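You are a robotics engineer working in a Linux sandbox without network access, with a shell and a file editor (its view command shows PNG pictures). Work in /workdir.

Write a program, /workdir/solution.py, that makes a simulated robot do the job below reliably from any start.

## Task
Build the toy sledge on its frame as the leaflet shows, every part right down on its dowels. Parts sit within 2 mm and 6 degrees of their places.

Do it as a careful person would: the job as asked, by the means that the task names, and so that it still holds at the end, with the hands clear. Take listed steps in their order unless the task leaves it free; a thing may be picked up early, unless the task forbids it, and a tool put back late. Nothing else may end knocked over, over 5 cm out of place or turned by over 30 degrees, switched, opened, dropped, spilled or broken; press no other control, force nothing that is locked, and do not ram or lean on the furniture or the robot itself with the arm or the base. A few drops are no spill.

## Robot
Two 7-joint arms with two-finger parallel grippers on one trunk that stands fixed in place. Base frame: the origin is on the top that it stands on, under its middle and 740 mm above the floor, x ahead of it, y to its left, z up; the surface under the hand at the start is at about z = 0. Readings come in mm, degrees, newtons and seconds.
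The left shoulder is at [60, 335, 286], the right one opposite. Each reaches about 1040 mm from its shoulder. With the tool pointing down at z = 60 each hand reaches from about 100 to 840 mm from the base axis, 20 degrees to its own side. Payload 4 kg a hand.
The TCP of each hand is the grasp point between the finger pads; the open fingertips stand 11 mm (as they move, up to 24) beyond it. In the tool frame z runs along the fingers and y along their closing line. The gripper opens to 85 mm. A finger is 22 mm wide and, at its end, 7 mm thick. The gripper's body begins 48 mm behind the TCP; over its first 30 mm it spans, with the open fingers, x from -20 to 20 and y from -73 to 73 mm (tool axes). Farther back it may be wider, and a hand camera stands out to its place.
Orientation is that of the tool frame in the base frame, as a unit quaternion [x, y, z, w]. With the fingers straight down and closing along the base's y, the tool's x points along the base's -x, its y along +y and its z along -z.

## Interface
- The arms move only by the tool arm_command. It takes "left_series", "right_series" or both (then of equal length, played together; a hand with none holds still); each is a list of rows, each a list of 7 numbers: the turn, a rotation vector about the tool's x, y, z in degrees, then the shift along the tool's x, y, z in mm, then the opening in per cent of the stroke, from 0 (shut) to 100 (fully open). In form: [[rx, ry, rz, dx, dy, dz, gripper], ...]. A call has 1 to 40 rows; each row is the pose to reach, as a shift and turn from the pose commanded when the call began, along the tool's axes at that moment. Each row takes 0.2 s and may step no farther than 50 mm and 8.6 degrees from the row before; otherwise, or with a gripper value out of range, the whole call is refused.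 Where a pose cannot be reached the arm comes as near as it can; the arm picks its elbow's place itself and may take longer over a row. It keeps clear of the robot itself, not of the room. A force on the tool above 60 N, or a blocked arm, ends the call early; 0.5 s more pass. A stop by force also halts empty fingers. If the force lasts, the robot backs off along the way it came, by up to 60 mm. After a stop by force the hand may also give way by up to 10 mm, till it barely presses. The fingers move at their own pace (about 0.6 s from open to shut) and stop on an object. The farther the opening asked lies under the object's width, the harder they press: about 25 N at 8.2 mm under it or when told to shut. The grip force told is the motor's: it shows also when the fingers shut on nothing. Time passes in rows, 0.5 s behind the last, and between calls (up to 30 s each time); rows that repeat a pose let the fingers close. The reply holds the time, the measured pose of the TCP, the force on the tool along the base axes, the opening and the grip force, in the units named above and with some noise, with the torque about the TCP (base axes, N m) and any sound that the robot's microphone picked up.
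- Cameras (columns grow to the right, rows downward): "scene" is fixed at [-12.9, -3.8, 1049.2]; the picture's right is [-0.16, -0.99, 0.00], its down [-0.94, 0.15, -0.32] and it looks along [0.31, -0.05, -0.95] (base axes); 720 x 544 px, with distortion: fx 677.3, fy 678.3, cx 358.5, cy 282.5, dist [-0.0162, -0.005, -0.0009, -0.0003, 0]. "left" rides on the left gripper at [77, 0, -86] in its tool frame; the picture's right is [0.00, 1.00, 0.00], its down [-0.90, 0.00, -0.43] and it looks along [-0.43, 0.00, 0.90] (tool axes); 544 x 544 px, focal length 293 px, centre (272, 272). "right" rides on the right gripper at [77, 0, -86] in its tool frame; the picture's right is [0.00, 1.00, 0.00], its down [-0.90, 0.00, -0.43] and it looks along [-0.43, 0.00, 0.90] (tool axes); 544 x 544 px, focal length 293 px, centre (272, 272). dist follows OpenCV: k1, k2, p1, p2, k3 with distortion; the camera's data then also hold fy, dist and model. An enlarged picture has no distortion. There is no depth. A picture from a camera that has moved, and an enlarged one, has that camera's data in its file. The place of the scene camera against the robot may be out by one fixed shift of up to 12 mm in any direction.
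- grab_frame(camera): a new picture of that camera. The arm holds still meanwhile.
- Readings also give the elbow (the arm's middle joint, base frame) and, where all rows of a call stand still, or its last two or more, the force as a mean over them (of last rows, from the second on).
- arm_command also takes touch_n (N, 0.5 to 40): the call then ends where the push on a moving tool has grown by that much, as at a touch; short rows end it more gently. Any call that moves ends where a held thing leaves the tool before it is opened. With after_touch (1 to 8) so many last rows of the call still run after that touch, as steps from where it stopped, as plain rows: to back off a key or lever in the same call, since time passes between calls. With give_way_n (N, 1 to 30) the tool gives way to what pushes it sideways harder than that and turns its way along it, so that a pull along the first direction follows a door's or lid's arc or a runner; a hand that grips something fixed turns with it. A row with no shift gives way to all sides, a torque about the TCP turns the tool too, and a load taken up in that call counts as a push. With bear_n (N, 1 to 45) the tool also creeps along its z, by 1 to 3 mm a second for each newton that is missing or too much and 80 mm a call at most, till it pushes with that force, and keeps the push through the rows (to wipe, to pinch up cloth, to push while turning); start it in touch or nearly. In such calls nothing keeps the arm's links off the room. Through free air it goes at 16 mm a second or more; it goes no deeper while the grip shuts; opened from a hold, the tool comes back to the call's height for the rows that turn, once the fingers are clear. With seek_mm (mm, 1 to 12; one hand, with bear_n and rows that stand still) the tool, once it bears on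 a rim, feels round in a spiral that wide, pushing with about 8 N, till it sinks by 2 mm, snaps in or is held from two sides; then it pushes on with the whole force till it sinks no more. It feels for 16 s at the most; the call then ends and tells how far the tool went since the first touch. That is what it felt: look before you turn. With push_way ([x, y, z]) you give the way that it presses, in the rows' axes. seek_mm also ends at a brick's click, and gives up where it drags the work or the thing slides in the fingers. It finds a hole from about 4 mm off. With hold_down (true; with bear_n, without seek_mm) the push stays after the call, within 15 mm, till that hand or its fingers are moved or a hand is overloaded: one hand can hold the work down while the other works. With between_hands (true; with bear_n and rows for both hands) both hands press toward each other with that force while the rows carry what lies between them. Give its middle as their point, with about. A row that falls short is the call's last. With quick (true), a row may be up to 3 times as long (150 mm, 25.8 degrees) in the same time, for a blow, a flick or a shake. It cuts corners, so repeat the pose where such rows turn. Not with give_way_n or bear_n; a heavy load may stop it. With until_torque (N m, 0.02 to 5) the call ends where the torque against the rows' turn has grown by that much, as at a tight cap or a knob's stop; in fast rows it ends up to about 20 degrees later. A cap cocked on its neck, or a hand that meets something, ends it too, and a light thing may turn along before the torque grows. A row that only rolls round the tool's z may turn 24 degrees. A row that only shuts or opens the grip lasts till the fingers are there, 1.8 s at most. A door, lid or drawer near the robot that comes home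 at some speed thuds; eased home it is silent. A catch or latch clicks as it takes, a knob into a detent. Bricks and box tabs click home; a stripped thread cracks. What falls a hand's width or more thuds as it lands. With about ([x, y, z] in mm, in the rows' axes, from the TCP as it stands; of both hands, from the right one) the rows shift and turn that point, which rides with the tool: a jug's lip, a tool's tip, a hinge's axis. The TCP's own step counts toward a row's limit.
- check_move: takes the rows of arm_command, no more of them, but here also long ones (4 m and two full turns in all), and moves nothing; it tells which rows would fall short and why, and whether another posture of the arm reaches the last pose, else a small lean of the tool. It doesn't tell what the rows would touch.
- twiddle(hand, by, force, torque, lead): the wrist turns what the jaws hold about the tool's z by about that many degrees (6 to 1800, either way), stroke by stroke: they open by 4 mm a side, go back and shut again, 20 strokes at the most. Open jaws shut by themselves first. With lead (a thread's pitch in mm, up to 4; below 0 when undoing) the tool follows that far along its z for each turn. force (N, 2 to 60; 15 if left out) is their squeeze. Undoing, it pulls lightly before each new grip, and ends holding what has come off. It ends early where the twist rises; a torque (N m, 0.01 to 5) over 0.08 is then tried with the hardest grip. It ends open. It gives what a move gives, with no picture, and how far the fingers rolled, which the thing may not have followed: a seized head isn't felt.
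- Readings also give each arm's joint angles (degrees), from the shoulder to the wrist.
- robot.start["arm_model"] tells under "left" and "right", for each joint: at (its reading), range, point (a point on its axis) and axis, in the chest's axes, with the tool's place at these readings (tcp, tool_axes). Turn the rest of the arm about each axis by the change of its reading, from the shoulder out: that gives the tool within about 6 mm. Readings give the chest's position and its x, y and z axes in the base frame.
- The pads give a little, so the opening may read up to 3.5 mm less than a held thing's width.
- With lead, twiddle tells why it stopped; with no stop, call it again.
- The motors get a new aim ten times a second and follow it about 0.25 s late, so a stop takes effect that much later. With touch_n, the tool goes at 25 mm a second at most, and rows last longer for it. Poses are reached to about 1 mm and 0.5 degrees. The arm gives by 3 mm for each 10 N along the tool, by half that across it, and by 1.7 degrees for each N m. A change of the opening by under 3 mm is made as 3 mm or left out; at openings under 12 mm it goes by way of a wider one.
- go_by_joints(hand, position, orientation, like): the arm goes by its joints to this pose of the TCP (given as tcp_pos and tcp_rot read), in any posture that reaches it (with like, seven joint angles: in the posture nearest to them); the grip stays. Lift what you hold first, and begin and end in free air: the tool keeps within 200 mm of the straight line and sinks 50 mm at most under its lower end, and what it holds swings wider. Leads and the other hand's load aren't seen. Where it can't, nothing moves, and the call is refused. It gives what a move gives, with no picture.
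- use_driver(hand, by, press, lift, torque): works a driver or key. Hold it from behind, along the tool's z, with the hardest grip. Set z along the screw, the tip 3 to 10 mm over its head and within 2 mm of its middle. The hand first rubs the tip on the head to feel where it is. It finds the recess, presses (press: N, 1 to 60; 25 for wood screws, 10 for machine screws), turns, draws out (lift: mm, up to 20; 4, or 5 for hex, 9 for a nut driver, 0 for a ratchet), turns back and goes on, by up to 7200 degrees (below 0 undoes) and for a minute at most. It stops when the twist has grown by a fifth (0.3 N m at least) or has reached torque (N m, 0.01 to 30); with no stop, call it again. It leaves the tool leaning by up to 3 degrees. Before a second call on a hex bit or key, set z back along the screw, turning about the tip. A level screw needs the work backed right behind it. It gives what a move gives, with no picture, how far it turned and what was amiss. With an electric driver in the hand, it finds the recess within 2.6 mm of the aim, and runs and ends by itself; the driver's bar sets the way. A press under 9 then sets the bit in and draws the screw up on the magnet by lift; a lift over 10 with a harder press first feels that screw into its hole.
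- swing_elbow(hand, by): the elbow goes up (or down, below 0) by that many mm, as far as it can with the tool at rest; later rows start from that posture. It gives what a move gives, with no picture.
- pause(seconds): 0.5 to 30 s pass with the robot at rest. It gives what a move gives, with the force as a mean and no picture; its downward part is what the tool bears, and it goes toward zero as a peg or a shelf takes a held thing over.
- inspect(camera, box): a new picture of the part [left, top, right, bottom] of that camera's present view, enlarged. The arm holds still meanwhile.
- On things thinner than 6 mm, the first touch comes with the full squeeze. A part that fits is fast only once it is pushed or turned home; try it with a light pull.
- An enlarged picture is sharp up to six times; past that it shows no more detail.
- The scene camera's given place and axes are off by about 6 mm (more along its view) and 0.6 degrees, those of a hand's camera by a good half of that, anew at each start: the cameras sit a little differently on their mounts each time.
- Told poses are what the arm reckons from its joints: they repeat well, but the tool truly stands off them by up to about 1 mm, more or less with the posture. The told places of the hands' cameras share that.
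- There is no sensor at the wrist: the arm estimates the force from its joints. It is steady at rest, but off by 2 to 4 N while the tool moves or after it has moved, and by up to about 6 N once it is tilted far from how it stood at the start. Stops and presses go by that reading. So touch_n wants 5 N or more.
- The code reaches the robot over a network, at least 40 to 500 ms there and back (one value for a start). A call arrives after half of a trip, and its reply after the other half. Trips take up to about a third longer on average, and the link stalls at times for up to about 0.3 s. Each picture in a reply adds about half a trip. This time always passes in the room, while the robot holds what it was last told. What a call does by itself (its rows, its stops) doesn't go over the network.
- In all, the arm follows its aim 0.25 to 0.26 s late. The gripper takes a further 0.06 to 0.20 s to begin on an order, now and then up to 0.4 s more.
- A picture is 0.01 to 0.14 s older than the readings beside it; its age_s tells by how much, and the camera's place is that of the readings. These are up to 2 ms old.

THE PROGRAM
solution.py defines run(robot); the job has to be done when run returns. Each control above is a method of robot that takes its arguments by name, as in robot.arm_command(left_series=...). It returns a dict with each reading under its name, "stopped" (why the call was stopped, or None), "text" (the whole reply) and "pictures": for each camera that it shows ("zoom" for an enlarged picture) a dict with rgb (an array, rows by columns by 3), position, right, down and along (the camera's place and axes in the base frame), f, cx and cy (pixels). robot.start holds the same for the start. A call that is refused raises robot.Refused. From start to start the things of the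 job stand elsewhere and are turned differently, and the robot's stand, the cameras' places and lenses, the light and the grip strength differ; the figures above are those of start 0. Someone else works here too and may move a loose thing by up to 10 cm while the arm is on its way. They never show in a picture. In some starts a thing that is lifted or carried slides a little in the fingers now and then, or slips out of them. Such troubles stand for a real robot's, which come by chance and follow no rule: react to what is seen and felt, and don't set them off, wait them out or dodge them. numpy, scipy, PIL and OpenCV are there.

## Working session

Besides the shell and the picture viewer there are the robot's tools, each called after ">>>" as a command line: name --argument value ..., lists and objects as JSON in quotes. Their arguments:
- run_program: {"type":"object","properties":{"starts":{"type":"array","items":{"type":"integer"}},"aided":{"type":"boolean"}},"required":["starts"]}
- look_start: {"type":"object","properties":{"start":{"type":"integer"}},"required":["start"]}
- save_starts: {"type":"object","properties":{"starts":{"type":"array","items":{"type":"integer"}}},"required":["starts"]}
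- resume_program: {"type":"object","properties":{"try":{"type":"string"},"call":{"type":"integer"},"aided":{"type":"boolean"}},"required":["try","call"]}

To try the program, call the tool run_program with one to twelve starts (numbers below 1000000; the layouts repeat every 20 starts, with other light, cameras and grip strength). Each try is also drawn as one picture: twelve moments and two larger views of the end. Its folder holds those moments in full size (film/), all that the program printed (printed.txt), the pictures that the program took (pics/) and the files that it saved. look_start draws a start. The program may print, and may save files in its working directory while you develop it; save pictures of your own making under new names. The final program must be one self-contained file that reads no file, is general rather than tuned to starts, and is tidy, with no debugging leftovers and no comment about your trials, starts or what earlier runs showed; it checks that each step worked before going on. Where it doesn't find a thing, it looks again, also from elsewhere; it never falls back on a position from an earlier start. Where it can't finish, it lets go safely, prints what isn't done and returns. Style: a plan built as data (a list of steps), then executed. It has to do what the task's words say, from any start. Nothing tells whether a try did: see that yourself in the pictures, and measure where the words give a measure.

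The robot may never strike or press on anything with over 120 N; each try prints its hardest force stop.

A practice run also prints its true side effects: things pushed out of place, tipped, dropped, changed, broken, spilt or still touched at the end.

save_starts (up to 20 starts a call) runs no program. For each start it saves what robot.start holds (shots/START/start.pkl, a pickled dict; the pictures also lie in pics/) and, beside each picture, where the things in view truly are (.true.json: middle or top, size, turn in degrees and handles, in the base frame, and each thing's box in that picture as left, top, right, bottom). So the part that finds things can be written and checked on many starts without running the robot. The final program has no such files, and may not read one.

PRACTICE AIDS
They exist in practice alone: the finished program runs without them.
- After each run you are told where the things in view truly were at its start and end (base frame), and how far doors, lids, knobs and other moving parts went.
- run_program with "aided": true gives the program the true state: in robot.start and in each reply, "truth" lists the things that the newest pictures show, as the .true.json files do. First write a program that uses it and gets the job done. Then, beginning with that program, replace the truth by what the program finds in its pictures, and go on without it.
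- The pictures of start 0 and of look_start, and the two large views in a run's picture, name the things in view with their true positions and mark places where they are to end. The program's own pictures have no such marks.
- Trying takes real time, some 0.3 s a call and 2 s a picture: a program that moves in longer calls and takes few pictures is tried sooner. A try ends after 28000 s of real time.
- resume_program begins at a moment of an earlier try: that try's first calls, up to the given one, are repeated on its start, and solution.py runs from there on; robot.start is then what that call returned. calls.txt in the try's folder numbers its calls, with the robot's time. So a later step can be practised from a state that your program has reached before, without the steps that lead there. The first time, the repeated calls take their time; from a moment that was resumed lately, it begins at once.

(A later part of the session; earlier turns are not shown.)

```bash
cd /workdir; cat src/j_look.py
```

```text
# ----------------------------------------------------------------------------------------------
# Keeping track of where things are
# ----------------------------------------------------------------------------------------------

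class Lookout:
    """Finds the frame and the parts with the hands' cameras."""

    CALIBRATION_VIEWS = ((0, 0), (90, 35), (180, -10), (270, 30))  # the hand's yaw and pitch
    TABLE = np.array([320.0, 0.0]), np.array([340.0, 620.0])  # middle and half size of what is searched

    def __init__(self, robot, world, arms, kit):
        self.robot, self.world, self.arms, self.kit = robot, world, arms, kit
        self.hint = None  # near where a lost part should be
        self.stale = False  # whether the loose parts should all be found anew

    def arms_for(self, point):
        """The arms, the handier one for the point first."""
        return sorted(self.arms, key=lambda arm: 300 * arm.parked - arm.side * point[1])

    def view_from_afar(self, target, distance, radius, unlike=(), without=(), slant=20):
        """A picture of what is within the radius of the target, by whichever arm can take one; else None.
        While a part is lost, the fingers stay above any height that it might reach."""
        for arm, (farther, flatter) in itertools.product(self.arms_for(target), ((1, 0), (1.25, 0), (1.2, 20), (1.55, 0), (1.6, 20))):
            with arm.other.imagined_parked():
                viewpoints = arm.viewpoints(target, distance * farther, min(slant + flatter, 60), without, unlike)
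            if self.hint is not None:
                viewpoints = [pose for pose in viewpoints if pose[2, 3] - finger_reach(0) > self.world.top_near(pose[:3, 3]) + POST_LENGTH + 5]
            if viewpoints:
                arm.other.park()
                if arm.visit(viewpoints[:4]):
                    return arm.look(None if radius is None else target + ring(radius, 0), 0)
        return None

    # The frame

    def locate_frame(self):
        views = [arm.view_of(self.robot.start["pictures"][arm.name]) for arm in self.arms]
        frame = find_frame(views)
        for x, y in itertools.product((380, 280), (0, 150, -150)):
            if frame is None:
                view = self.view_from_afar(np.array([x, y, 0.0]), 430, None)
                views += [view] * (view is not None)
                frame = find_frame(views[-2:])
        if frame is None:
            raise Setback("the frame was not found")
        self.world.move_frame(frame)
        self.world.board = frame @ inverse(FRAME_ON_BOARD)
        self.world.leaflet = find_leaflet(views, self.world.board)

    def calibrate(self, arm):
        """Finds how the arm's camera sits on its mount, from views of the frame from all sides."""
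        world, cameras, sightings = self.world, [], []
        arm.other.park()
        for yaw, pitch in self.CALIBRATION_VIEWS:
            if arm.visit([arm.viewpoint(world.frame[:3, 3], distance, pointing_down(arm.side * (yaw - less), pitch))
                          for distance in (200, 240) for less in (0, 20)]):
                view = arm.look(carry(world.frame, FRAME.corners), 16)
                fit = measure(FRAME, world.frame, [view], doubt((1, 1, 2), 5), RUNNERS.at(world.frame))
                if fit.quality > 0.7:
                    cameras.append(view.camera)
                    sightings.append(fit.pose)
        if len(sightings) < 3:
            raise Setback(f"the {arm.name} camera did not see the frame well")
        correction, frame, disagreement = calibration(cameras, sightings)
        if disagreement > 1.5:
            raise Setback(f"the {arm.name} camera's views of the frame disagree")
        if not arm.other.calibrated:
            world.move_frame(pose_of((*frame[:2, 3], BEAM_TOP), turn(Z, heading(frame[:3, 0]))))
            world.board = world.frame @ inverse(FRAME_ON_BOARD)
        arm.calibrate(correction, world.frame[:3, 3] - frame[:3, 3])

    def regauge_frame(self, view, part):
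        """Measures the frame, with all that is built on it but the part."""
        world = self.world
        blockers = RUNNERS.at(world.frame) + part.kind.shape.at(part.pose)
        fit = measure(world.sledge([part]), world.frame, [view], doubt((0.15, 0.15, 1.0), (1.5, 1.5, 0.5)), blockers)
        if fit.quality < 0.45:
            raise Setback("the frame is not where it was")
        world.move_frame(fit.pose)

    def review(self, part):
        """The pose in which a part is seen on its dowels from the side, or None if it is not there."""
        views = []
        for _ in range(3):
            view = self.view_from_afar(part.middle, 190, 100, views, [part], 55)
            if view is None:
                raise Setback("the sledge cannot be seen from the side")
            views.append(view)
            self.regauge_frame(view, part)
            fit = measure(part.kind.shape, part.pose, [view], part.kind.doubt((1, 2, 0.3), (0.2, 0.2, 3), part.pose[:3, :3]), self.world.blockers([part]))
            if fit.quality > 0.55:
                return fit.pose
        return None

    # Loose parts

    def missing(self):
        return self.kit - Counter(part.kind for part in self.world.parts)

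    def forget(self, parts):
        self.world.parts = [part for part in self.world.parts if part not in parts]

    def lose(self, part, hint):
        self.forget([part])
        self.hint = hint

    def map_table(self):
        """Takes a wide view of either half of the board, and notes the fixtures and the parts in them."""
        world, views = self.world, []
        self.forget(world.loose)
        self.stale = False
        for arm in self.arms:
            arm.other.park()
            target = world.board[:3, 3] + (30, 280 * arm.side, 0)
            if arm.visit([arm.viewpoint(target - (0, arm.side * less, 0), 410, pointing_down(180)) for less in (0, 50, 100)]):
                views.append(arm.look())
        fit = measure(BOARD, world.board, views, doubt((0.05, 0.05, 0.7), (2, 2, 0.2)), world.blockers())
        if fit.quality > 0.5:
            world.board = pose_of((*fit.pose[:2, 3], BOARD_TOP), turn(Z, heading(fit.pose[:3, 0])))
        leaflet = find_leaflet(views, world.board)
        world.leaflet = world.leaflet if leaflet is None else leaflet
        world.clutter = find_cloths(views, world)
        with contextlib.suppress(Setback):
            self.survey(views=views)

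    def stations(self):
        """(target, distance, slant, number of views of it just before) that cover the table, the hint first."""
        def from_sides(target, distance, slant, count):
            return [(target, distance, slant, before) for before in range(count)]

        world, hint = self.world, self.hint
        kin = [part.middle for part in world.loose if part.kind in self.missing()]
        start = hint if hint is not None else np.mean(kin or [world.board[:3, 3]], axis=0) * (0.6, 1, 1)
        targets = sorted(grid((150, 551), (-400, 501), 200), key=lambda target: np.linalg.norm(target - start))
        table = [(target, 335, 20, 0) for target in targets]
        sledge = from_sides(world.frame[:3, 3] - 20 * Z, 270, 50, 4)
        again = [station for target in targets[:8] for station in from_sides(target, 335, 35, 2)]
        if hint is None:
            return table + sledge + again
        near = from_sides(np.r_[hint[:2], 25], 290, 25, 3)
        return near + (sledge + table if np.linalg.norm(hint - world.frame[:3, 3]) < 220 else table + sledge) + again

    def survey(self, views=(), kinds=None):
        """Looks about till no part of the kinds is missing."""
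        def is_done():
            return not any(kinds is None or kind in kinds for kind in self.missing())

        if self.stale:
            self.map_table()
        views, refuted = list(views), []
        self.note_resting(views, refuted, False)
        for count, (target, distance, slant, before) in enumerate(self.stations()):
            if is_done():
                break
            view = self.view_from_afar(target, distance, 150, views[len(views) - before:] if before else views[:2], slant=slant)
            if view is not None:
                views.append(view)
                self.note_resting(views[-4:], refuted, count > 0)
                if before:
                    self.note_tumbled(views[-1 - before:], target)
        if not is_done():
            raise Impasse("not found: " + ", ".join(kind.name for kind in self.missing()))
        self.hint = self.hint if self.missing() else None

    def note_resting(self, views, refuted, doubtful_too):
        """Notes the missing parts that the views show on the table or the board."""
        world = self.world
        spots = world.spots(*self.TABLE, 2.0)
        if len(world.clutter):
            spots = spots[cKDTree(world.clutter[:, :2]).query(spots[:, :2], distance_upper_bound=12)[0] > 12]
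        for kind in sorted(self.missing(), key=lambda kind: -kind.least):
            while views and kind in self.missing():
                score, pose = likeliest(kind, spots, views, world.blockers() + refuted)
                if score < (kind.least if doubtful_too else kind.sure):
                    break
                if score >= kind.sure and self.hint is None:
                    world.parts.append(Part(kind, pose))
                elif not self.confirm(Part(kind, pose)):
                    refuted += kind.shape.at(pose)

    def note_tumbled(self, views, target):
        """Notes the missing parts that the views show near the target, lying in any way."""
        spots = np.vstack([self.world.spots(target, 120, 5.0) + height * Z for height in range(5, 135, 6)])
        for kind in self.missing():
            blockers = self.world.blockers()
            fit = find_tumbled(kind, spots, views, blockers, self.world.layers(kind.colour))
            if fit.quality > 0.4 and colour_share(kind, fit.pose, views, blockers) > 0.3:
                self.confirm(Part(kind, fit.pose))

    def confirm(self, part):
        """Notes a part unless a closer look from several sides fails to show it; returns whether it is noted."""
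        self.forget([part])
        self.world.parts.append(part)
        views = []
        for _ in range(3 if part.kind.ball else 2):
            view = self.view_from_afar(part.middle, 220, part.kind.shape.radius + 25, views, [part], 35)
            views += [view] * (view is not None)
        if views and not self.pinpoint(part, views):
            self.forget([part])
        return part in self.world.parts

    def pinpoint(self, part, views):
        """Measures a loose part in close views; returns whether it is there."""
        kind, world = part.kind, self.world
        blockers, reach = world.blockers([part]), 18 + 0.4 * kind.shape.radius
        score, found = likeliest(kind, world.spots(part.middle, reach, 1.2), views, blockers)
        guesses = [part.pose] + ([kind.nearest_likeness(found, part.pose)] if score > kind.least else [])
        fit = max((measure_loose(kind, guess, views, blockers) for guess in guesses), key=lambda fit: fit.merit)
        if kind.ball:
            fit = measure_loose(kind, ball_attitude(kind.shape, pose_of(fit.pose[:3, 3], part.pose[:3, :3]), views, blockers), views, blockers)
        level = world.settled(kind, fit.pose)
        settled = measure(kind.shape, level, views, doubt((0.2, 0.2, 1.5), (1, 1, 0.5), pivot=level[:3, :3] @ kind.shape.centre), blockers)
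        if settled.merit > 0.9 * fit.merit:
            fit = replace(settled, pose=world.settled(kind, settled.pose))
        if fit.quality < 0.7 and not kind.ball:
            spots = np.vstack([grid((-reach, reach), (-reach, reach), 3.0, rise) for rise in range(-30, 50, 4)]) + part.middle
            tumbled = find_tumbled(kind, spots, views, blockers, world.layers(kind.colour, [part]))
            fit = tumbled if tumbled.worth > 1.15 * fit.worth else fit
        if fit.quality < 0.5 or colour_share(kind, fit.pose, views, blockers) < 0.25 or world.overlap(kind.shape, fit.pose) > 0.15:
            return False
        part.pose = fit.pose
        return True
```

```bash
cd /workdir; cat src/a_base.py src/b_shapes.py src/c_kit.py
```

```text
"""Builds the toy sledge on its frame, part by part, in the order of the leaflet.

Every part is found in the hand cameras' pictures, measured by fitting its known shape to the
edges seen, taken, measured again in the fingers, set on its dowels, pressed home and checked.
Lengths are in mm and angles in degrees; a pose is a 4 x 4 matrix in the base frame.
"""
import contextlib
import functools
import itertools
from collections import Counter, namedtuple
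from dataclasses import dataclass, field, replace

import cv2
import numpy as np
from scipy import ndimage
from scipy.linalg import block_diag
from scipy.optimize import least_squares
from scipy.spatial import ConvexHull, cKDTree
from scipy.spatial.transform import Rotation

# ----------------------------------------------------------------------------------------------
# Poses
# ----------------------------------------------------------------------------------------------

X, Y, Z = np.eye(3)


def unit(v):
    v = np.asarray(v, float)
    return v / np.maximum(np.linalg.norm(v, axis=-1, keepdims=True), 1e-12)


def turn(axis, degrees):
    """The rotation matrix for so many degrees about an axis."""
    return Rotation.from_rotvec(unit(axis) * np.radians(degrees)).as_matrix()


def pose_of(position=(0, 0, 0), rotation=np.eye(3)):
    pose = np.eye(4)
    pose[:3, :3] = rotation
    pose[:3, 3] = position
    return pose


def inverse(pose):
    return pose_of(-pose[:3, :3].T @ pose[:3, 3], pose[:3, :3].T)


def carry(pose, points):
    """The points, given in a pose's own axes, in the axes that the pose is given in."""
    return np.asarray(points, float) @ pose[:3, :3].T + pose[:3, 3]


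def shifted(pose, shift):
    return pose_of(pose[:3, 3] + shift, pose[:3, :3])


def nudged(pose, step):
    """The pose turned about its origin by step[:3] (radians) and shifted by step[3:]."""
    return pose_of(pose[:3, 3] + step[3:], Rotation.from_rotvec(step[:3]).as_matrix() @ pose[:3, :3])


def step_between(start, end):
    """The step that nudges start to end."""
    spin = Rotation.from_matrix(end[:3, :3] @ start[:3, :3].T).as_rotvec()
    return np.r_[spin, end[:3, 3] - start[:3, 3]]


def gap_between(start, end):
    """How far two poses are apart: (mm, degrees)."""
    step = step_between(start, end)
    return np.linalg.norm(step[3:]), np.degrees(np.linalg.norm(step[:3]))


def angle_between(a, b):
    return np.degrees(np.arccos(np.clip(unit(a) @ unit(b), -1, 1)))


def swing(a, b):
    """The smallest rotation that takes direction a to direction b."""
    axis = np.cross(a, b)
    if np.linalg.norm(axis) < 1e-9:
        axis = np.cross(a, X if abs(unit(a)[0]) < 0.9 else Y)
    return turn(axis, angle_between(a, b))


def heading(direction):
    return np.degrees(np.arctan2(direction[1], direction[0]))


def pointing_down(yaw, pitch=0.0):
    """Tool axes with the fingers down. At yaw 0 the camera is on the robot's side; a positive
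    pitch brings the camera on top, so that at 25 degrees it looks straight down."""
    return turn(Z, yaw) @ np.diag([-1.0, 1.0, -1.0]) @ turn(Y, pitch)


# ----------------------------------------------------------------------------------------------
# Shapes: unions of convex solids, with the edges that a camera can see of them
# ----------------------------------------------------------------------------------------------

class Solid:
    """The convex hull of some points."""

    def __init__(self, points):
        self.points = np.asarray(points, float)
        hull = ConvexHull(self.points)
        self.planes = np.unique(np.round(hull.equations, 6), axis=0)
        normals = hull.equations[:, :3]
        face, corner = np.nonzero((hull.neighbors > np.arange(len(normals))[:, None])
                                  & ((normals[:, None] * normals[hull.neighbors]).sum(axis=2) < 0.99999))
        ends = [self.points[hull.simplices[face, (corner + k) % 3]] for k in (1, 2)]
        self.edges = np.stack(ends + [normals[face], normals[hull.neighbors[face, corner]]], axis=1)  # ends and faces' normals
        self.centre = (self.points.min(0) + self.points.max(0)) / 2
        self.radius = np.linalg.norm(self.points - self.centre, axis=1).max()

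    def distance(self, points):
        """A lower bound of the points' distances from the solid; below zero inside it."""
        return (points @ self.planes[:, :3].T + self.planes[:, 3]).max(axis=1)

    def hides(self, eye, points):
        """Which of the points the solid hides from the eye."""
        rays, toward = points - eye, self.centre - eye
        lengths = np.sqrt(np.einsum("nk,nk->n", rays, rays))
        hidden = np.zeros(len(points), bool)
        near = toward @ toward - (rays @ toward / lengths) ** 2 < self.radius ** 2
        if near.any():
            outside = self.planes[:, :3] @ eye + self.planes[:, 3] + 0.06
            rates = rays[near] / lengths[near, None] @ self.planes[:, :3].T
            rates[np.abs(rates) < 1e-9] = 1e-9
            crossing = -outside / rates
            enters = np.where(rates < 0, crossing, 0).max(axis=1)
            leaves = np.where(rates > 0, crossing, np.inf).min(axis=1)
            hidden[near] = enters < np.minimum(leaves, lengths[near] - 0.2)
        return hidden


def box(xs, ys, zs):
    return Solid(list(itertools.product(xs, ys, zs)))


def ring(radius, z, centre=(0, 0), sides=32):
    angles = np.arange(sides) * 2 * np.pi / sides
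    return np.c_[centre[0] + radius * np.cos(angles), centre[1] + radius * np.sin(angles), np.full(sides, z)]


def turned(profile, centre=(0, 0), sides=32):
    """A solid of revolution about z from its (radius, height) profile."""
    return Solid(np.vstack([ring(radius, z, centre, sides) for radius, z in profile]))


class Shape:
    """A rigid thing: its solids, and its holes as (centre, outward normal along z, radius)."""

    def __init__(self, solids, holes=(), spacing=2.0):
        self.solids, self.hole_centres = solids, [centre for centre, _, _ in holes]
        rims = [(ring(radius, centre[2], centre, 24), np.tile(normal, (24, 1))) for centre, normal, radius in holes]
        edges = np.vstack([solid.edges for solid in solids]
                          + [np.stack([rim, np.roll(rim, 1, axis=0), normal, normal], axis=1) for rim, normal in rims])
        spans = edges[:, 1] - edges[:, 0]
        lengths = np.linalg.norm(spans, axis=1)
        counts = np.ceil(lengths / spacing).astype(int)
        which = np.repeat(np.arange(len(edges)), counts)
        shares = (np.arange(len(which)) - (np.cumsum(counts) - counts)[which] + 0.5) / counts[which]
        self.points, self.tangents = edges[which, 0] + shares[:, None] * spans[which], unit(spans[which])
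        self.normals, self.other_normals = edges[which, 2], edges[which, 3]
        self.lengths, self.on_hole = lengths[which] / counts[which], which >= len(edges) - 24 * len(holes)
        self.sharp = (self.normals * self.other_normals).sum(axis=1) < 0.8
        self.corners = np.vstack([solid.points for solid in solids])
        self.centre = (self.corners.min(0) + self.corners.max(0)) / 2
        self.radius = np.linalg.norm(self.corners - self.centre, axis=1).max()
        self.cloud = self.points[np.unique(np.round(self.points / 4), axis=0, return_index=True)[1]]

    def samples(self, count):
        """So many points spread over the shape."""
        return self.cloud[np.linspace(0, len(self.cloud) - 1, count).astype(int)]

    def depth(self, points):
        """How deep the points are inside the shape; below zero outside it."""
        return -np.min([solid.distance(points) for solid in self.solids], axis=0)

    def filling(self):
        """Points scattered through the inside of the shape, from its middle."""
        points = np.random.default_rng(0).uniform(self.corners.min(0), self.corners.max(0), (600, 3))
        return points[self.depth(points) > 0.7][:64] - self.centre

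    def at(self, pose):
        """The solids, as blockers of a view."""
        return [(solid, pose) for solid in self.solids]

    def seen_from(self, eye):
        """Indices of the edge points seen from the eye, and whether each is on an outline."""
        rays = eye - self.points
        front = (rays * self.normals).sum(axis=1) > 0
        other_front = (rays * self.other_normals).sum(axis=1) > 0
        outline = (front != other_front) | (self.on_hole & front)
        index = np.flatnonzero(outline | (self.sharp & front & other_front))
        for solid in self.solids:
            index = index[~solid.hides(eye, self.points[index])]
        return index, outline[index]


def is_hidden(point, eye, blockers):
    return any(solid.hides(carry(inverse(pose), eye), carry(inverse(pose), [point]))[0] for solid, pose in blockers)


def joined(pairs):
    """One shape out of (shape, pose) pairs."""
    return Shape([Solid(carry(pose, solid.points)) for shape, pose in pairs for solid in shape.solids])

# ----------------------------------------------------------------------------------------------
# The kit
# ----------------------------------------------------------------------------------------------
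# The frame's origin lies midway between its dowels, level with the tops of its two beams, and
# its x points to the curled front.

DOWEL_X, DOWEL_Y = 56.0, 36.0
BAR = 9.0  # thickness of the slats, the rails and the back rest's foot
POST_BODY, POST_LENGTH = 42.0, 60.0
KNOB_RADIUS, KNOB_FLAT = 11.0, 8.5
HOLE_RADIUS = 3.25
BOARD_TOP, BEAM_TOP = 9.0, 57.0


def dowel(foot, top, centre=(0, 0)):
    return turned([(3, foot), (3, top - 1.8), (1.8, top)], centre, 24)


def bar(length, width, hole_x, extra=()):
    """A flat bar with cut corners and two holes, about its middle."""
    outline = [(length / 2, width / 2 - 3), (length / 2 - 3, width / 2)]
    signs = list(itertools.product((-1, 1), repeat=3))
    body = Solid([np.array([x, y, BAR / 2]) * sign for x, y in outline for sign in signs])
    holes = [((x, 0, side * BAR / 2), side * Z, HOLE_RADIUS) for x in (-hole_x, hole_x) for side in (-1, 1)]
    return Shape([body, *extra], holes)


def back_rest():
    arch = [(26 * np.cos(angle), 18.4 + 18 * np.sin(angle)) for angle in np.linspace(0, np.pi, 13)]
    plate = Solid([(x, y, z) for x, z in arch + [(26, BAR / 2), (-26, BAR / 2)] for y in (-3, 3)])
    return bar(92, 15, DOWEL_Y, [plate])


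def post():
    profile = [(7.5, 0), (7.5, 13), (5.1, 16), (7.2, 22), (7.2, 31), (5.2, 36), (7, 38), (7, POST_BODY)]
    solids = [turned(profile[0:3]), turned(profile[2:6]), turned(profile[5:]), dowel(POST_BODY, POST_LENGTH)]
    return Shape(solids, [((0, 0, 0), -Z, HOLE_RADIUS)])


def knob():
    latitudes = np.linspace(-np.arcsin(KNOB_FLAT / KNOB_RADIUS), 1.5, 13)
    profile = [(KNOB_RADIUS * np.cos(angle), KNOB_RADIUS * np.sin(angle)) for angle in latitudes]
    return Shape([turned(profile)], [((0, 0, -KNOB_FLAT), -Z, HOLE_RADIUS)])


def runners():
    """The two runners with their legs and curls, as flat pieces."""
    outer = [(80, -48), (102, -42), (120, -28), (129, -8), (126, 10), (114, 21), (95, 21)]
    inner = [(79, -39), (98, -34), (113, -22), (120, -7), (118, 6), (110, 12), (95, 12)]
    pieces = [outer[i:i + 2] + inner[i:i + 2] for i in range(len(outer) - 1)]
    pieces += [[(-104, -48), (80, -48), (79, -39), (-104, -39)],
               [(-72, -39), (-42, -39), (-48, -12), (-66, -12)], [(41, -39), (70, -39), (66, -12), (46, -12)]]
    return Shape([Solid([(x, side * y, z) for x, z in piece for y in (33, 39)]) for piece in pieces for side in (-1, 1)])


FRAME = Shape([box((x - 9.9, x + 9.9), (-47.9, 47.9), (-11.6, 0)) for x in (-DOWEL_X, DOWEL_X)]
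              + [dowel(0, top, (x, y)) for x in (-DOWEL_X, DOWEL_X) for y, top in ((-DOWEL_Y, 20), (0, 9), (DOWEL_Y, 20))])
RUNNERS = runners()
BEAM = Shape([box((-9.9, 9.9), (-47.9, 47.9), (-11.6, 0))])

# The board's origin is the middle of its top, and its axes are those of the frame in its jig.
FRAME_ON_BOARD = pose_of((-11, 50, BEAM_TOP - BOARD_TOP))
BOARD = Shape([box((-400, 400), (-165, 165), (-BOARD_TOP, 0))], spacing=6)
JIG = Shape([box(xs, (50 - y, 50 + y), (0, 13)) for xs, y in (((-126, -116), 46), ((-82, -52), 33), ((20, 50), 33), ((92, 106), 46))]
            + [dowel(0, 8, (x, -90)) for x in (190, 240, 290, 340)])

# The leaflet's origin is the middle of its lower edge, and it leans back along its x.
LEAFLET = Shape([Solid([(x, y, z) for x, z in ((0, 0), (140, 265), (193, 0)) for y in (-210, 210)])], spacing=6)


@dataclass(eq=False)
class Hold:
    """A way for the fingers to hold a part, in the part's axes."""
    width: float
    depths: tuple  # how far the fingertips may reach past the point held, the best first
    axis: np.ndarray = None  # the closing line; if None, any line square to the part's z
    points: tuple = ((0, 0, 0),)
    pitch: float = 0.0  # of the hand, at best
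    rolls: bool = False  # whether the part readily turns into line with the pads when it lies
    anyhow: bool = False  # whether any level closing line will do


@dataclass(eq=False)
class Kind:
    """A kind of part. As built, its z points up and its holes open downward."""
    name: str
    shape: Shape
    colour: str
    holds: list  # it is built in by the first; by the others it can only be turned and set down
    likenesses: list  # the turns that leave it the same; none for a round part
    other_lies: list = field(default_factory=list)  # the turns from upright in which it can also lie
    rightings: tuple = (1, 0.45)  # the shares of the way to upright at which it may be set down
    least: float = 0.22  # the score from which a find is worth a closer look
    sure: float = 0.38  # the score from which it needs none
    leans: tuple = (9, 4, 2.5)  # by how much it may be turned about its own axes from the lie found
    twists: tuple = tuple(turn(X, roll) for roll in (0, 45, 90, 135))  # turns that hardly change its coarse look
    ball: bool = False  # whether its outline hardly tells how it is turned

    @property
    def round(self):
        return not self.likenesses

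    def doubt(self, degrees, mm, axes, pivot=(0, 0, 0)):
        """A pose's covariance for a fit to the part's edges, which leaves a ball turned as it is."""
        return doubt(0.1 if self.ball else degrees, mm, axes, pivot)

    def nearest_likeness(self, pose, other):
        """The pose that leaves the part looking the same and is turned most like the other."""
        if self.round:
            return pose_of(pose[:3, 3], swing(other[:3, 2], pose[:3, 2]) @ other[:3, :3])
        return min((pose @ pose_of(rotation=likeness) for likeness in self.likenesses), key=lambda same: gap_between(same, other)[1])


def bar_holds(length, width):
    middle = [(x, 0, 0) for x in (0, 14, -14, 28, -28)]
    ends = [(side * x, 0, 0) for x in np.linspace(42, length / 2 - 2, 4) for side in (-1, 1)]
    return [Hold(width, (2.5, 0, -1.2), Y, middle), Hold(width, (2.5, 0, -1.2), Y, ends), Hold(BAR, (0, -3), Z, middle + ends)]


HALF_TURNS = [np.eye(3), turn(Z, 180), turn(X, 180), turn(Y, 180)]
SLAT_SHAPE = bar(170, 20, DOWEL_X)
WHITE_SLAT = Kind("white slat", SLAT_SHAPE, "white", bar_holds(170, 20), HALF_TURNS, [turn(X, 90)])
RED_SLAT = replace(WHITE_SLAT, name="red slat", colour="red")
RAIL = Kind("side rail", bar(140, 15, DOWEL_X), "green", bar_holds(140, 15), HALF_TURNS, [turn(X, 90)], least=0.2, sure=0.35)
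BACK_REST = Kind("back rest", back_rest(), "red",
                 [Hold(15, (2.5, 0, -1.2), Y, [(x, 0, 0) for x in (0, 12, -12)]),
                  Hold(15, (2.5, 0, -1.2), Y, [(x, 0, 0) for x in (28, -28, 42, -42)]),
                  Hold(52, (5, 3.5), X, [(0, 0, 13)]), Hold(6, (6, 2), Y, [(0, 0, 26)]),
                  Hold(BAR, (3, 0), Z, [(x, 0, 0) for x in (40, -40)])],
                 HALF_TURNS[:2], [turn(X, 98)], rightings=(1, 0))
POST = Kind("post", post(), "turned wood",
            [Hold(14.4, (9, 5.5, 3.5), None, [(0, 0, 27)], pitch=15, rolls=True),
             Hold(15, (9, 5.5, 3.5, 2), None, [(0, 0, z) for z in (40, 12, 2)], pitch=15, rolls=True),
             Hold(POST_LENGTH, (5.5, 3.5), Z, [(0, 0, 30)])],
            [], [turn(Y, 90.7)], rightings=(1, 0), least=0.1, sure=0.24, leans=(4, 4, 0.1), twists=(np.eye(3), turn(X, 180)))
KNOB = Kind("knob", knob(), "gold", [Hold(2 * KNOB_RADIUS, (5.5, 3.5, 2), pitch=15, anyhow=anyhow) for anyhow in (False, True)], [],
            rightings=(1, 0.85, 0.7, 0.55, 0.4), leans=(0.1, 0.1, 0.1), twists=(np.eye(3),), ball=True)
```

```bash
cd /workdir; cat src/g_world.py src/i_grasp.py
```

```text
# ----------------------------------------------------------------------------------------------
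# The hand's own shape, and what is known of the room
# ----------------------------------------------------------------------------------------------

STROKE = 85.0
WRIST_RADIUS, LINK_RADIUS = 46.0, 55.0


def finger_reach(opening):
    """How far the fingertips stand beyond the TCP; the fingers swing on 57 mm links."""
    return np.sqrt(57.0 ** 2 - (opening / 2 - 5.3) ** 2) - 32.5


@functools.lru_cache(maxsize=None)
def hand_shape(opening):
    """The gripper, its camera and the wrist, in the tool's axes, at a whole-mm opening."""
    half, tip, shut = opening / 2, finger_reach(opening), STROKE - opening
    knuckle = np.array([64 - 0.09 * shut, -87 + 0.28 * shut])
    link = [(half + 0.5, tip - 43), (half + 33.5, tip - 50), (7.5, -80), (35, -95), knuckle + (9, 4), knuckle + (6, -9)]
    finger = [Solid([(side * x, y, z) for side in (-1, 1) for y in (half, half + 7)
                     for x, z in ((11, tip - 38), (11, tip - 4.5), (9.7, tip - 1.3), (6.5, tip))]),
              box((-8, 8), (half + 7, half + 13.5), (tip - 42, tip - 6)),
              Solid([(x, *corner) for x in (-19.5, 19.5) for corner in link]
                    + [(x, y, z) for x in (-14, 14) for y, z in ((half + 1, tip - 36), (half + 13, tip - 34), (half + 33.5, tip - 41))])]
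    body = [Solid([(x, side * y, z) for x in (-19, 19) for side in (-1, 1) for y, z in ((20, -48), (42, -80), (38, -100))]),
            turned([(39, -98), (39, -200), (WRIST_RADIUS, -260), (WRIST_RADIUS, -350)], sides=12),
            box((-57, -30), (-18, 18), (-122, -80)), box((35, 84), (-48, 48), (-165, -139))]
    camera = Solid([(x, y, z) for y in (-17, 17) for x, z in ((91, -79), (104, -105), (74, -119), (38, -128), (60, -95))])
    return Shape(finger + [Solid(solid.points * (1, -1, 1)) for solid in finger] + body + [camera], spacing=8)


@dataclass(eq=False)
class Part:
    kind: Kind
    pose: np.ndarray
    place: np.ndarray = None  # in the frame's axes, once it is built in

    @property
    def middle(self):
        return carry(self.pose, self.kind.shape.centre)

    @property
    def corners(self):
        return carry(self.pose, self.kind.shape.corners)


def segment_distances(points, start, end):
    along = np.clip((points - start) @ (end - start) / max((end - start) @ (end - start), 1e-9), 0, 1)
    return np.linalg.norm(points - start - along[:, None] * (end - start), axis=1)


class World:
    """Where things are, and how much room a hand has among them."""

    WALLS = ((Y, 400.0), (X, 640.0))  # direction and distance from the board's middle, in its axes
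    MAST = [((0, 0, 0), (0, 0, 70), 48), ((-100, 0, 95), (62, 0, 95), 36), ((0, 0, 100), (-190, 0, 900), 20)]
    COLUMNS = Shape([turned([(47, 0), (47, top)], (x, y), 12) for x, y, top in ((60, 330, 290), (60, -330, 290), (0, 0, 90))], spacing=50)

    def __init__(self):
        self.frame = self.board = self.leaflet = None
        self.parts = []
        self.clutter = np.zeros((0, 3))  # points on things that are no part of the kit
        self.failures = []  # tool poses from which a part was not taken or not fitted

    @property
    def built(self):
        return [part for part in self.parts if part.place is not None]

    @property
    def loose(self):
        return [part for part in self.parts if part.place is None]

    def sledge(self, without=()):
        """The frame with what is built on it, as one shape."""
        return joined([(FRAME, np.eye(4))] + [(part.kind.shape, part.place) for part in self.built if part not in without])

    def move_frame(self, pose):
        self.frame = pose
        for part in self.built:
            part.pose = pose @ part.place

    def things(self, without=()):
        """(shape, pose) of the frame, its jig and the parts."""
        things = [(part.kind.shape, part.pose) for part in self.parts if part not in without]
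        if self.frame is not None:
            things += [(FRAME, self.frame), (RUNNERS, self.frame)]
        if self.board is not None:
            things.append((JIG, self.board))
        return things

    def blockers(self, without=()):
        """(solid, pose) of all that may hide a part from a camera."""
        fixtures = [(self.COLUMNS, np.eye(4))] + [(LEAFLET, self.leaflet)] * (self.leaflet is not None)
        return [pair for shape, pose in self.things(without) + fixtures for pair in shape.at(pose)]

    def layers(self, colour, without=()):
        """(solid, pose, whether it has the colour) of the known things, from the lowest to the highest."""
        coloured = [(part.kind.shape, part.pose, part.kind.colour == colour) for part in self.parts if part not in without]
        wooden = [(shape, pose, colour in ("turned wood", "gold")) for shape, pose in self.things(self.parts)]
        layers = [(solid, pose, alike) for shape, pose, alike in coloured + wooden for solid in shape.solids]
        return sorted(layers, key=lambda layer: carry(layer[1], layer[0].points)[:, 2].max())

    def overlap(self, shape, pose):
        """How much of the shape would be inside the ground, the jig or the sledge."""
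        points = carry(pose, shape.centre + shape.filling)
        depths = [other.depth(carry(inverse(place), points)) for other, place in self.things(self.loose)]
        return (np.max(depths + [-self.above_ground(points)], axis=0) > 1.5).mean()

    def top_near(self, point):
        """The height of the highest known thing round the point."""
        corners = np.vstack([carry(pose, shape.cloud) for shape, pose in self.things()])
        return corners[np.linalg.norm(corners[:, :2] - point[:2], axis=1) < 100, 2].max(initial=BOARD_TOP)

    def is_at_sledge(self, part):
        """Whether a part lies on the sledge, under it or against it."""
        local = carry(inverse(self.frame) @ part.pose, part.kind.shape.cloud)
        return (np.abs(local[:, :2] - (12, 0)) < (125, 56)).all(axis=1).any()

    def failures_near(self, tool):
        return sum(np.linalg.norm(tool[:3, 3] - failure[:3, 3]) < 12 and gap_between(tool, failure)[1] < 25 for failure in self.failures)

    def past_board(self, points):
        """How far outside the board's outline the points are; below zero over it."""
        return (np.abs(carry(inverse(self.board), points)[..., :2]) - (400, 165)).max(axis=-1)

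    def ground(self, points):
        return np.where(self.past_board(points) < 0, BOARD_TOP, 0.0)

    def spots(self, centre, reach, step):
        """A grid on the table and the board round a point."""
        points = grid(*np.c_[centre[:2] - reach, centre[:2] + reach], step)
        return points + np.outer(self.ground(points), Z)

    def settled(self, kind, pose):
        """The nearest pose in which a part of the kind rests level on the ground."""
        ups = [pose[:3, :3] @ likeness @ lie[2] for lie in [np.eye(3), *kind.other_lies] for likeness in kind.likenesses or [np.eye(3)]]
        if kind.ball and pose[2, 2] < 0.8:
            ups.append(Z)
        elif kind.round and kind.other_lies:
            ups.append(unit(Z - pose[2, 2] * pose[:3, 2]) + kind.other_lies[0][2, 2] * pose[:3, 2])
        rotation = swing(max(ups, key=lambda up: up[2]), Z) @ pose[:3, :3]
        middle = carry(pose, kind.shape.centre) * (1, 1, 0)
        middle[2] = self.ground(middle) + resting_height(kind.shape, rotation)
        return pose_of(middle - rotation @ kind.shape.centre, rotation)

    def above_ground(self, points):
        """How far the points are from the table and the board."""
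        if self.board is None:
            return points[:, 2] - BOARD_TOP
        return np.minimum(points[:, 2], np.maximum(self.past_board(points), points[:, 2] - BOARD_TOP))

    def from_fixtures(self, points, capsules):
        """How far the points are from the walls, the leaflet, the mast and some capsules."""
        distances = [segment_distances(points, np.array(start, float), np.array(end, float)) - radius
                     for start, end, radius in self.MAST + capsules]
        if self.board is not None:
            local = carry(inverse(self.board), points)
            distances += [distance - local @ direction for direction, distance in self.WALLS]
        if self.leaflet is not None:
            distances.append(LEAFLET.solids[0].distance(carry(inverse(self.leaflet), points)))
        return np.min(distances, axis=0)


class Surroundings:
    """What one hand has to keep clear of at the moment."""

    FIXTURE_MARGIN = 8.0

    def __init__(self, world, capsules, without=(), level=0.0):
        self.world, self.capsules, self.level = world, capsules, level
        self.cloud = np.vstack([world.clutter] + [carry(pose, shape.cloud) for shape, pose in world.things(without)])

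    def room(self, pose, shapes):
        """The least distance of the shapes, given in the tool's axes, from (things, the ground)."""
        own = np.vstack([shape.cloud for shape in shapes])
        points = carry(pose, own)
        things = min(40.0, self.world.from_fixtures(points, self.capsules).min() - self.FIXTURE_MARGIN)
        local = carry(inverse(pose), self.cloud)
        local = local[((local > own.min(0) - 25) & (local < own.max(0) + 25)).all(axis=1)]
        for solid in (solid for shape in shapes for solid in shape.solids):
            near = local[np.linalg.norm(local - solid.centre, axis=1) < solid.radius + 25]
            if len(near):
                things = min(things, solid.distance(near).min())
        return things, self.world.above_ground(points).min() - self.level



# ----------------------------------------------------------------------------------------------
# Choosing how to take a part and where to bring it
# ----------------------------------------------------------------------------------------------

PITCHES = (0, 15, 30, 40, 50, 60, -15, -30, -40)
APPROACH = 50.0  # the hand waits so far back from a part before it takes it
HOVER = 6.0  # a part waits so far above the tips of its dowels
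LIFT = 12.0  # a part goes so far straight up from the ground


@dataclass(eq=False)
class Way:
    """How an arm takes a part and where it lets go of it."""
    arm: Arm
    part: Part
    hold: Hold
    grip: np.ndarray  # the part in the tool's axes
    grasp: np.ndarray  # the tool as it takes the part
    cost: float
    opening: float = STROKE  # as it comes
    goal: np.ndarray = None  # the part as it is let go
    release: float = STROKE  # the opening then
    final: bool = True  # whether the goal is its place on the sledge

    @property
    def ready(self):
        return self.grasp @ pose_of((0, 0, -APPROACH))


def closing_lines(part, hold):
    """(direction, cost, turn) of the lines along which the fingers could close on the part as it
    lies. Where a line is askew, the part makes that turn as the pads come down on it."""
    if hold.anyhow or hold.axis is None and part.pose[2, 2] > 0.98:
        return [(turn(Z, yaw) @ X, 5.0 * hold.anyhow, np.eye(3)) for yaw in range(0, 360, 15)]
    square = unit(np.cross(part.pose[:3, 2] + 1e-6 * X, Z)) if hold.axis is None else part.pose[:3, :3] @ hold.axis
    if abs(square[2]) > 0.6:
        return []
    lines = [unit(square * (1, 1, share)) for share in ((1, 0.5, 0) if abs(square[2]) > 0.08 else (1,))]
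    if hold.rolls:
        lines = [turn(Z, yaw) @ square + rise * Z for yaw in (0, 15, -15, 30, -30) for rise in (0, 0.17, -0.17)]
    return [(sign * unit(line), angle_between(square, line) / 4, swing(square, line)) for line in lines for sign in (1, -1)]


def grasps(arm, part, hold):
    """The ways to hold the part that keep the fingertips off the ground, nothing else checked."""
    tip = finger_reach(hold.width)
    fingers = hand_shape(round(hold.width + 7)).solids
    tips = np.vstack([solid.points for solid in fingers[0:2] + fingers[3:5]])
    for (line, extra, settling), pitch, point in itertools.product(closing_lines(part, hold), PITCHES, hold.points):
        down = unit(line[2] * line - Z)
        axes = np.c_[np.cross(line, down), line, down] @ turn(Y, pitch)
        held = carry(part.pose, point)
        settled = pose_of(held, settling) @ shifted(part.pose, -held)
        cost = extra + abs(pitch - hold.pitch) / 15 + np.linalg.norm(np.subtract(point, part.kind.holds[0].points[0])) / 6
        for depth in hold.depths:
            for aside in (0, 2.5, 4.5, 6.5):
                tool = pose_of(held - axes @ (-aside * np.sign(pitch), 0, tip - depth), axes)
                if arm.world.above_ground(carry(tool, tips)).min() > 1.7:
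                    yield Way(arm, part, hold, inverse(tool) @ settled, tool, cost + (hold.depths[0] - depth) / 2 + 2 * (depth < 0) + aside / 9)
                    break


def opening_for(around, poses, width, margins, least):
    """The widest opening that has room at the poses, and what its tightness costs; else None."""
    if around.room(poses[0], [hand_shape(round(width + margins[-1]))])[0] < least:
        return None
    for margin in margins:
        things, ground = np.min([around.room(pose, [hand_shape(round(width + margin))]) for pose in poses], axis=0)
        if things > (3.0 if margin > margins[-1] else least) and ground > 0.8:
            return width + margin, (margins[0] - margin) / 6 + max(0, 7 - things) / 3
    return None


def can_withdraw(arm, around, poses, shapes):
    """Whether the hand can stand at the poses, and from the last be drawn back into the open."""
    back = drawn_back(poses[-1], 60)
    return np.isfinite(arm.postures([*poses, back])).all() and min(around.room(back, shapes)) > 12


def takings(arm, part, holds):
    """The ways in which the arm can take the part, with their postures, the cheapest first."""
    ways = [way for hold in holds for way in grasps(arm, part, hold)]
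    if not ways:
        return
    postures = arm.postures([way.grasp for way in ways])
    costs = np.array([way.cost + 8 * arm.world.failures_near(way.grasp) for way in ways]) + arm.kinematics.effort(arm.joints, postures)
    around = arm.surroundings()
    for k in np.argsort(costs)[:np.isfinite(costs).sum()]:
        way = ways[k]
        poses = [way.grasp @ pose_of((0, 0, -back)) for back in np.linspace(0, APPROACH, 4)]
        room = opening_for(around, poses, way.hold.width, (18, 12, 7), 1.2)
        if room and can_withdraw(arm, around, [shifted(way.grasp, LIFT * Z), way.ready], arm.shapes(room[0])):
            yield replace(way, opening=room[0], cost=costs[k] + room[1]), postures[k]


def deliver(way, posture, goals, rise, final):
    """The way completed with the best of the (pose, cost) goals that the arm can serve, or None."""
    arm = way.arm
    tools = np.array([goal for goal, _ in goals]) @ inverse(way.grip)
    leans = np.degrees(np.arccos(np.clip(-tools[:, 2, 2], -1, 1)))
    postures = np.full((len(tools), 7), np.nan)
    postures[leans < 105] = arm.postures(tools[leans < 105])
    camera_below = np.maximum(0, -tools[:, 2, 0])
    costs = np.array([cost for _, cost in goals]) + arm.kinematics.effort(posture, postures) + np.maximum(0, leans - 30) / 15 + 4 * camera_below
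    around, best = arm.surroundings([way.part]), None
    for k in np.argsort(costs)[:np.isfinite(costs).sum()]:
        if best and way.cost + costs[k] > best.cost:
            break
        above = shifted(tools[k], rise * Z)
        room = opening_for(around, [tools[k], above], way.hold.width, (12, 7), 0.6)
        if room:
            blind = is_hidden(carry(goals[k][0], way.part.kind.shape.centre), (tools[k] @ arm.mount)[:3, 3], arm.world.blockers([way.part]))
            cost = way.cost + costs[k] + room[1] + 5 * blind
            if (not best or cost < best.cost) and can_withdraw(arm, around, [above], arm.shapes(room[0])):
                best = replace(way, cost=cost, goal=goals[k][0], release=room[0], final=final)
    return best


def best_way(arm, part, holds, goals, rise, final):
    best, served = None, 0
    for way, posture in itertools.islice(takings(arm, part, holds), 100 if goals else 0):
        if served == 5 or best and way.cost > best.cost:
            break
        way = deliver(way, posture, goals, rise, final)
        served += way is not None
        if way and (not best or way.cost < best.cost):
            best = way
    return best


def sledge_goals(world, kind, place):
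    """The poses in which a part of the kind fills the place."""
    turns = kind.likenesses or yawed(np.eye(3), 0, 360, 15)
    return [(world.frame @ place @ pose_of(rotation=rotation), 0.0) for rotation in turns]


def staging_goals(arm, part, rightings, drops=(0,)):
    """Poses on free spots of the board, or so many mm over them, with the part turned upright by these shares."""
    world, kind = arm.world, part.kind
    spots = carry(world.board, grid((-380, 381), (-140, 141), 20))
    others = np.vstack([carry(pose, shape.cloud) for shape, pose in world.things([part])])
    free = cKDTree(others[:, :2]).query(spots[:, :2])[0] - kind.shape.radius
    costs = np.maximum(0, 60 - free) / 15 + np.linalg.norm(spots[:, :2] - (380, 200 * arm.side), axis=1) / 80
    costs[(free < 12) | (world.past_board(spots) > -kind.shape.radius - 5)] = np.inf
    now = part.pose[:3, :3]
    upright = max((now @ likeness for likeness in kind.likenesses or [np.eye(3)]), key=lambda rotation: rotation[2, 2])
    righting = Rotation.from_matrix(swing(upright[:, 2], Z)).as_rotvec()
    goals = []
    for _ in range(3):
        k = costs.argmin()
        for share, drop in itertools.product(rightings * int(np.isfinite(costs[k])), drops):
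            for rotation in yawed(Rotation.from_rotvec(share * righting).as_matrix() @ now, 0, 360, 30):
                middle = spots[k] + Z * (resting_height(kind.shape, rotation) + drop)
                # A part that stays lying is best taken next with its top toward the arm's far side.
                awkward = 0.0 if share else 2 - 2 * rotation[:, 2] @ unit((middle - arm.kinematics.base) * (1, 1, 0))
                goals.append((pose_of(middle - rotation @ kind.shape.centre, rotation), costs[k] + 14 * (1 - share) + awkward + 3 * drop))
        costs[np.linalg.norm(spots - spots[k], axis=1) < 70] = np.inf
    return goals


def choose_way(arms, parts, place, rise):
    """The cheapest way that brings one of the parts to the place, or nearer to that; else None."""
    options = []
    for purpose, far, extra in (("fit", False, 0), ("turn", False, 7), ("fit", True, 3), ("turn", True, 10), ("free", False, 0), ("free", True, 0)):
        if any(way.cost < 11 or purpose == "free" for way in options):
            break
        for part in parts:
            arm, kind = sorted(arms, key=lambda arm: -arm.side * part.pose[1, 3])[far], part.kind
            with arm.other.imagined_parked():
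                if purpose == "fit":
                    way = best_way(arm, part, kind.holds[:1], sledge_goals(arm.world, kind, place), rise, True)
                else:
                    goals = staging_goals(arm, part, kind.rightings) if purpose == "turn" else staging_goals(arm, part, (1, 0), (0, 4, 8))
                    way = best_way(arm, part, kind.holds, goals, LIFT, False)
            if way:
                options.append(replace(way, cost=way.cost + extra))
    return min(options, key=lambda way: way.cost, default=None)
```

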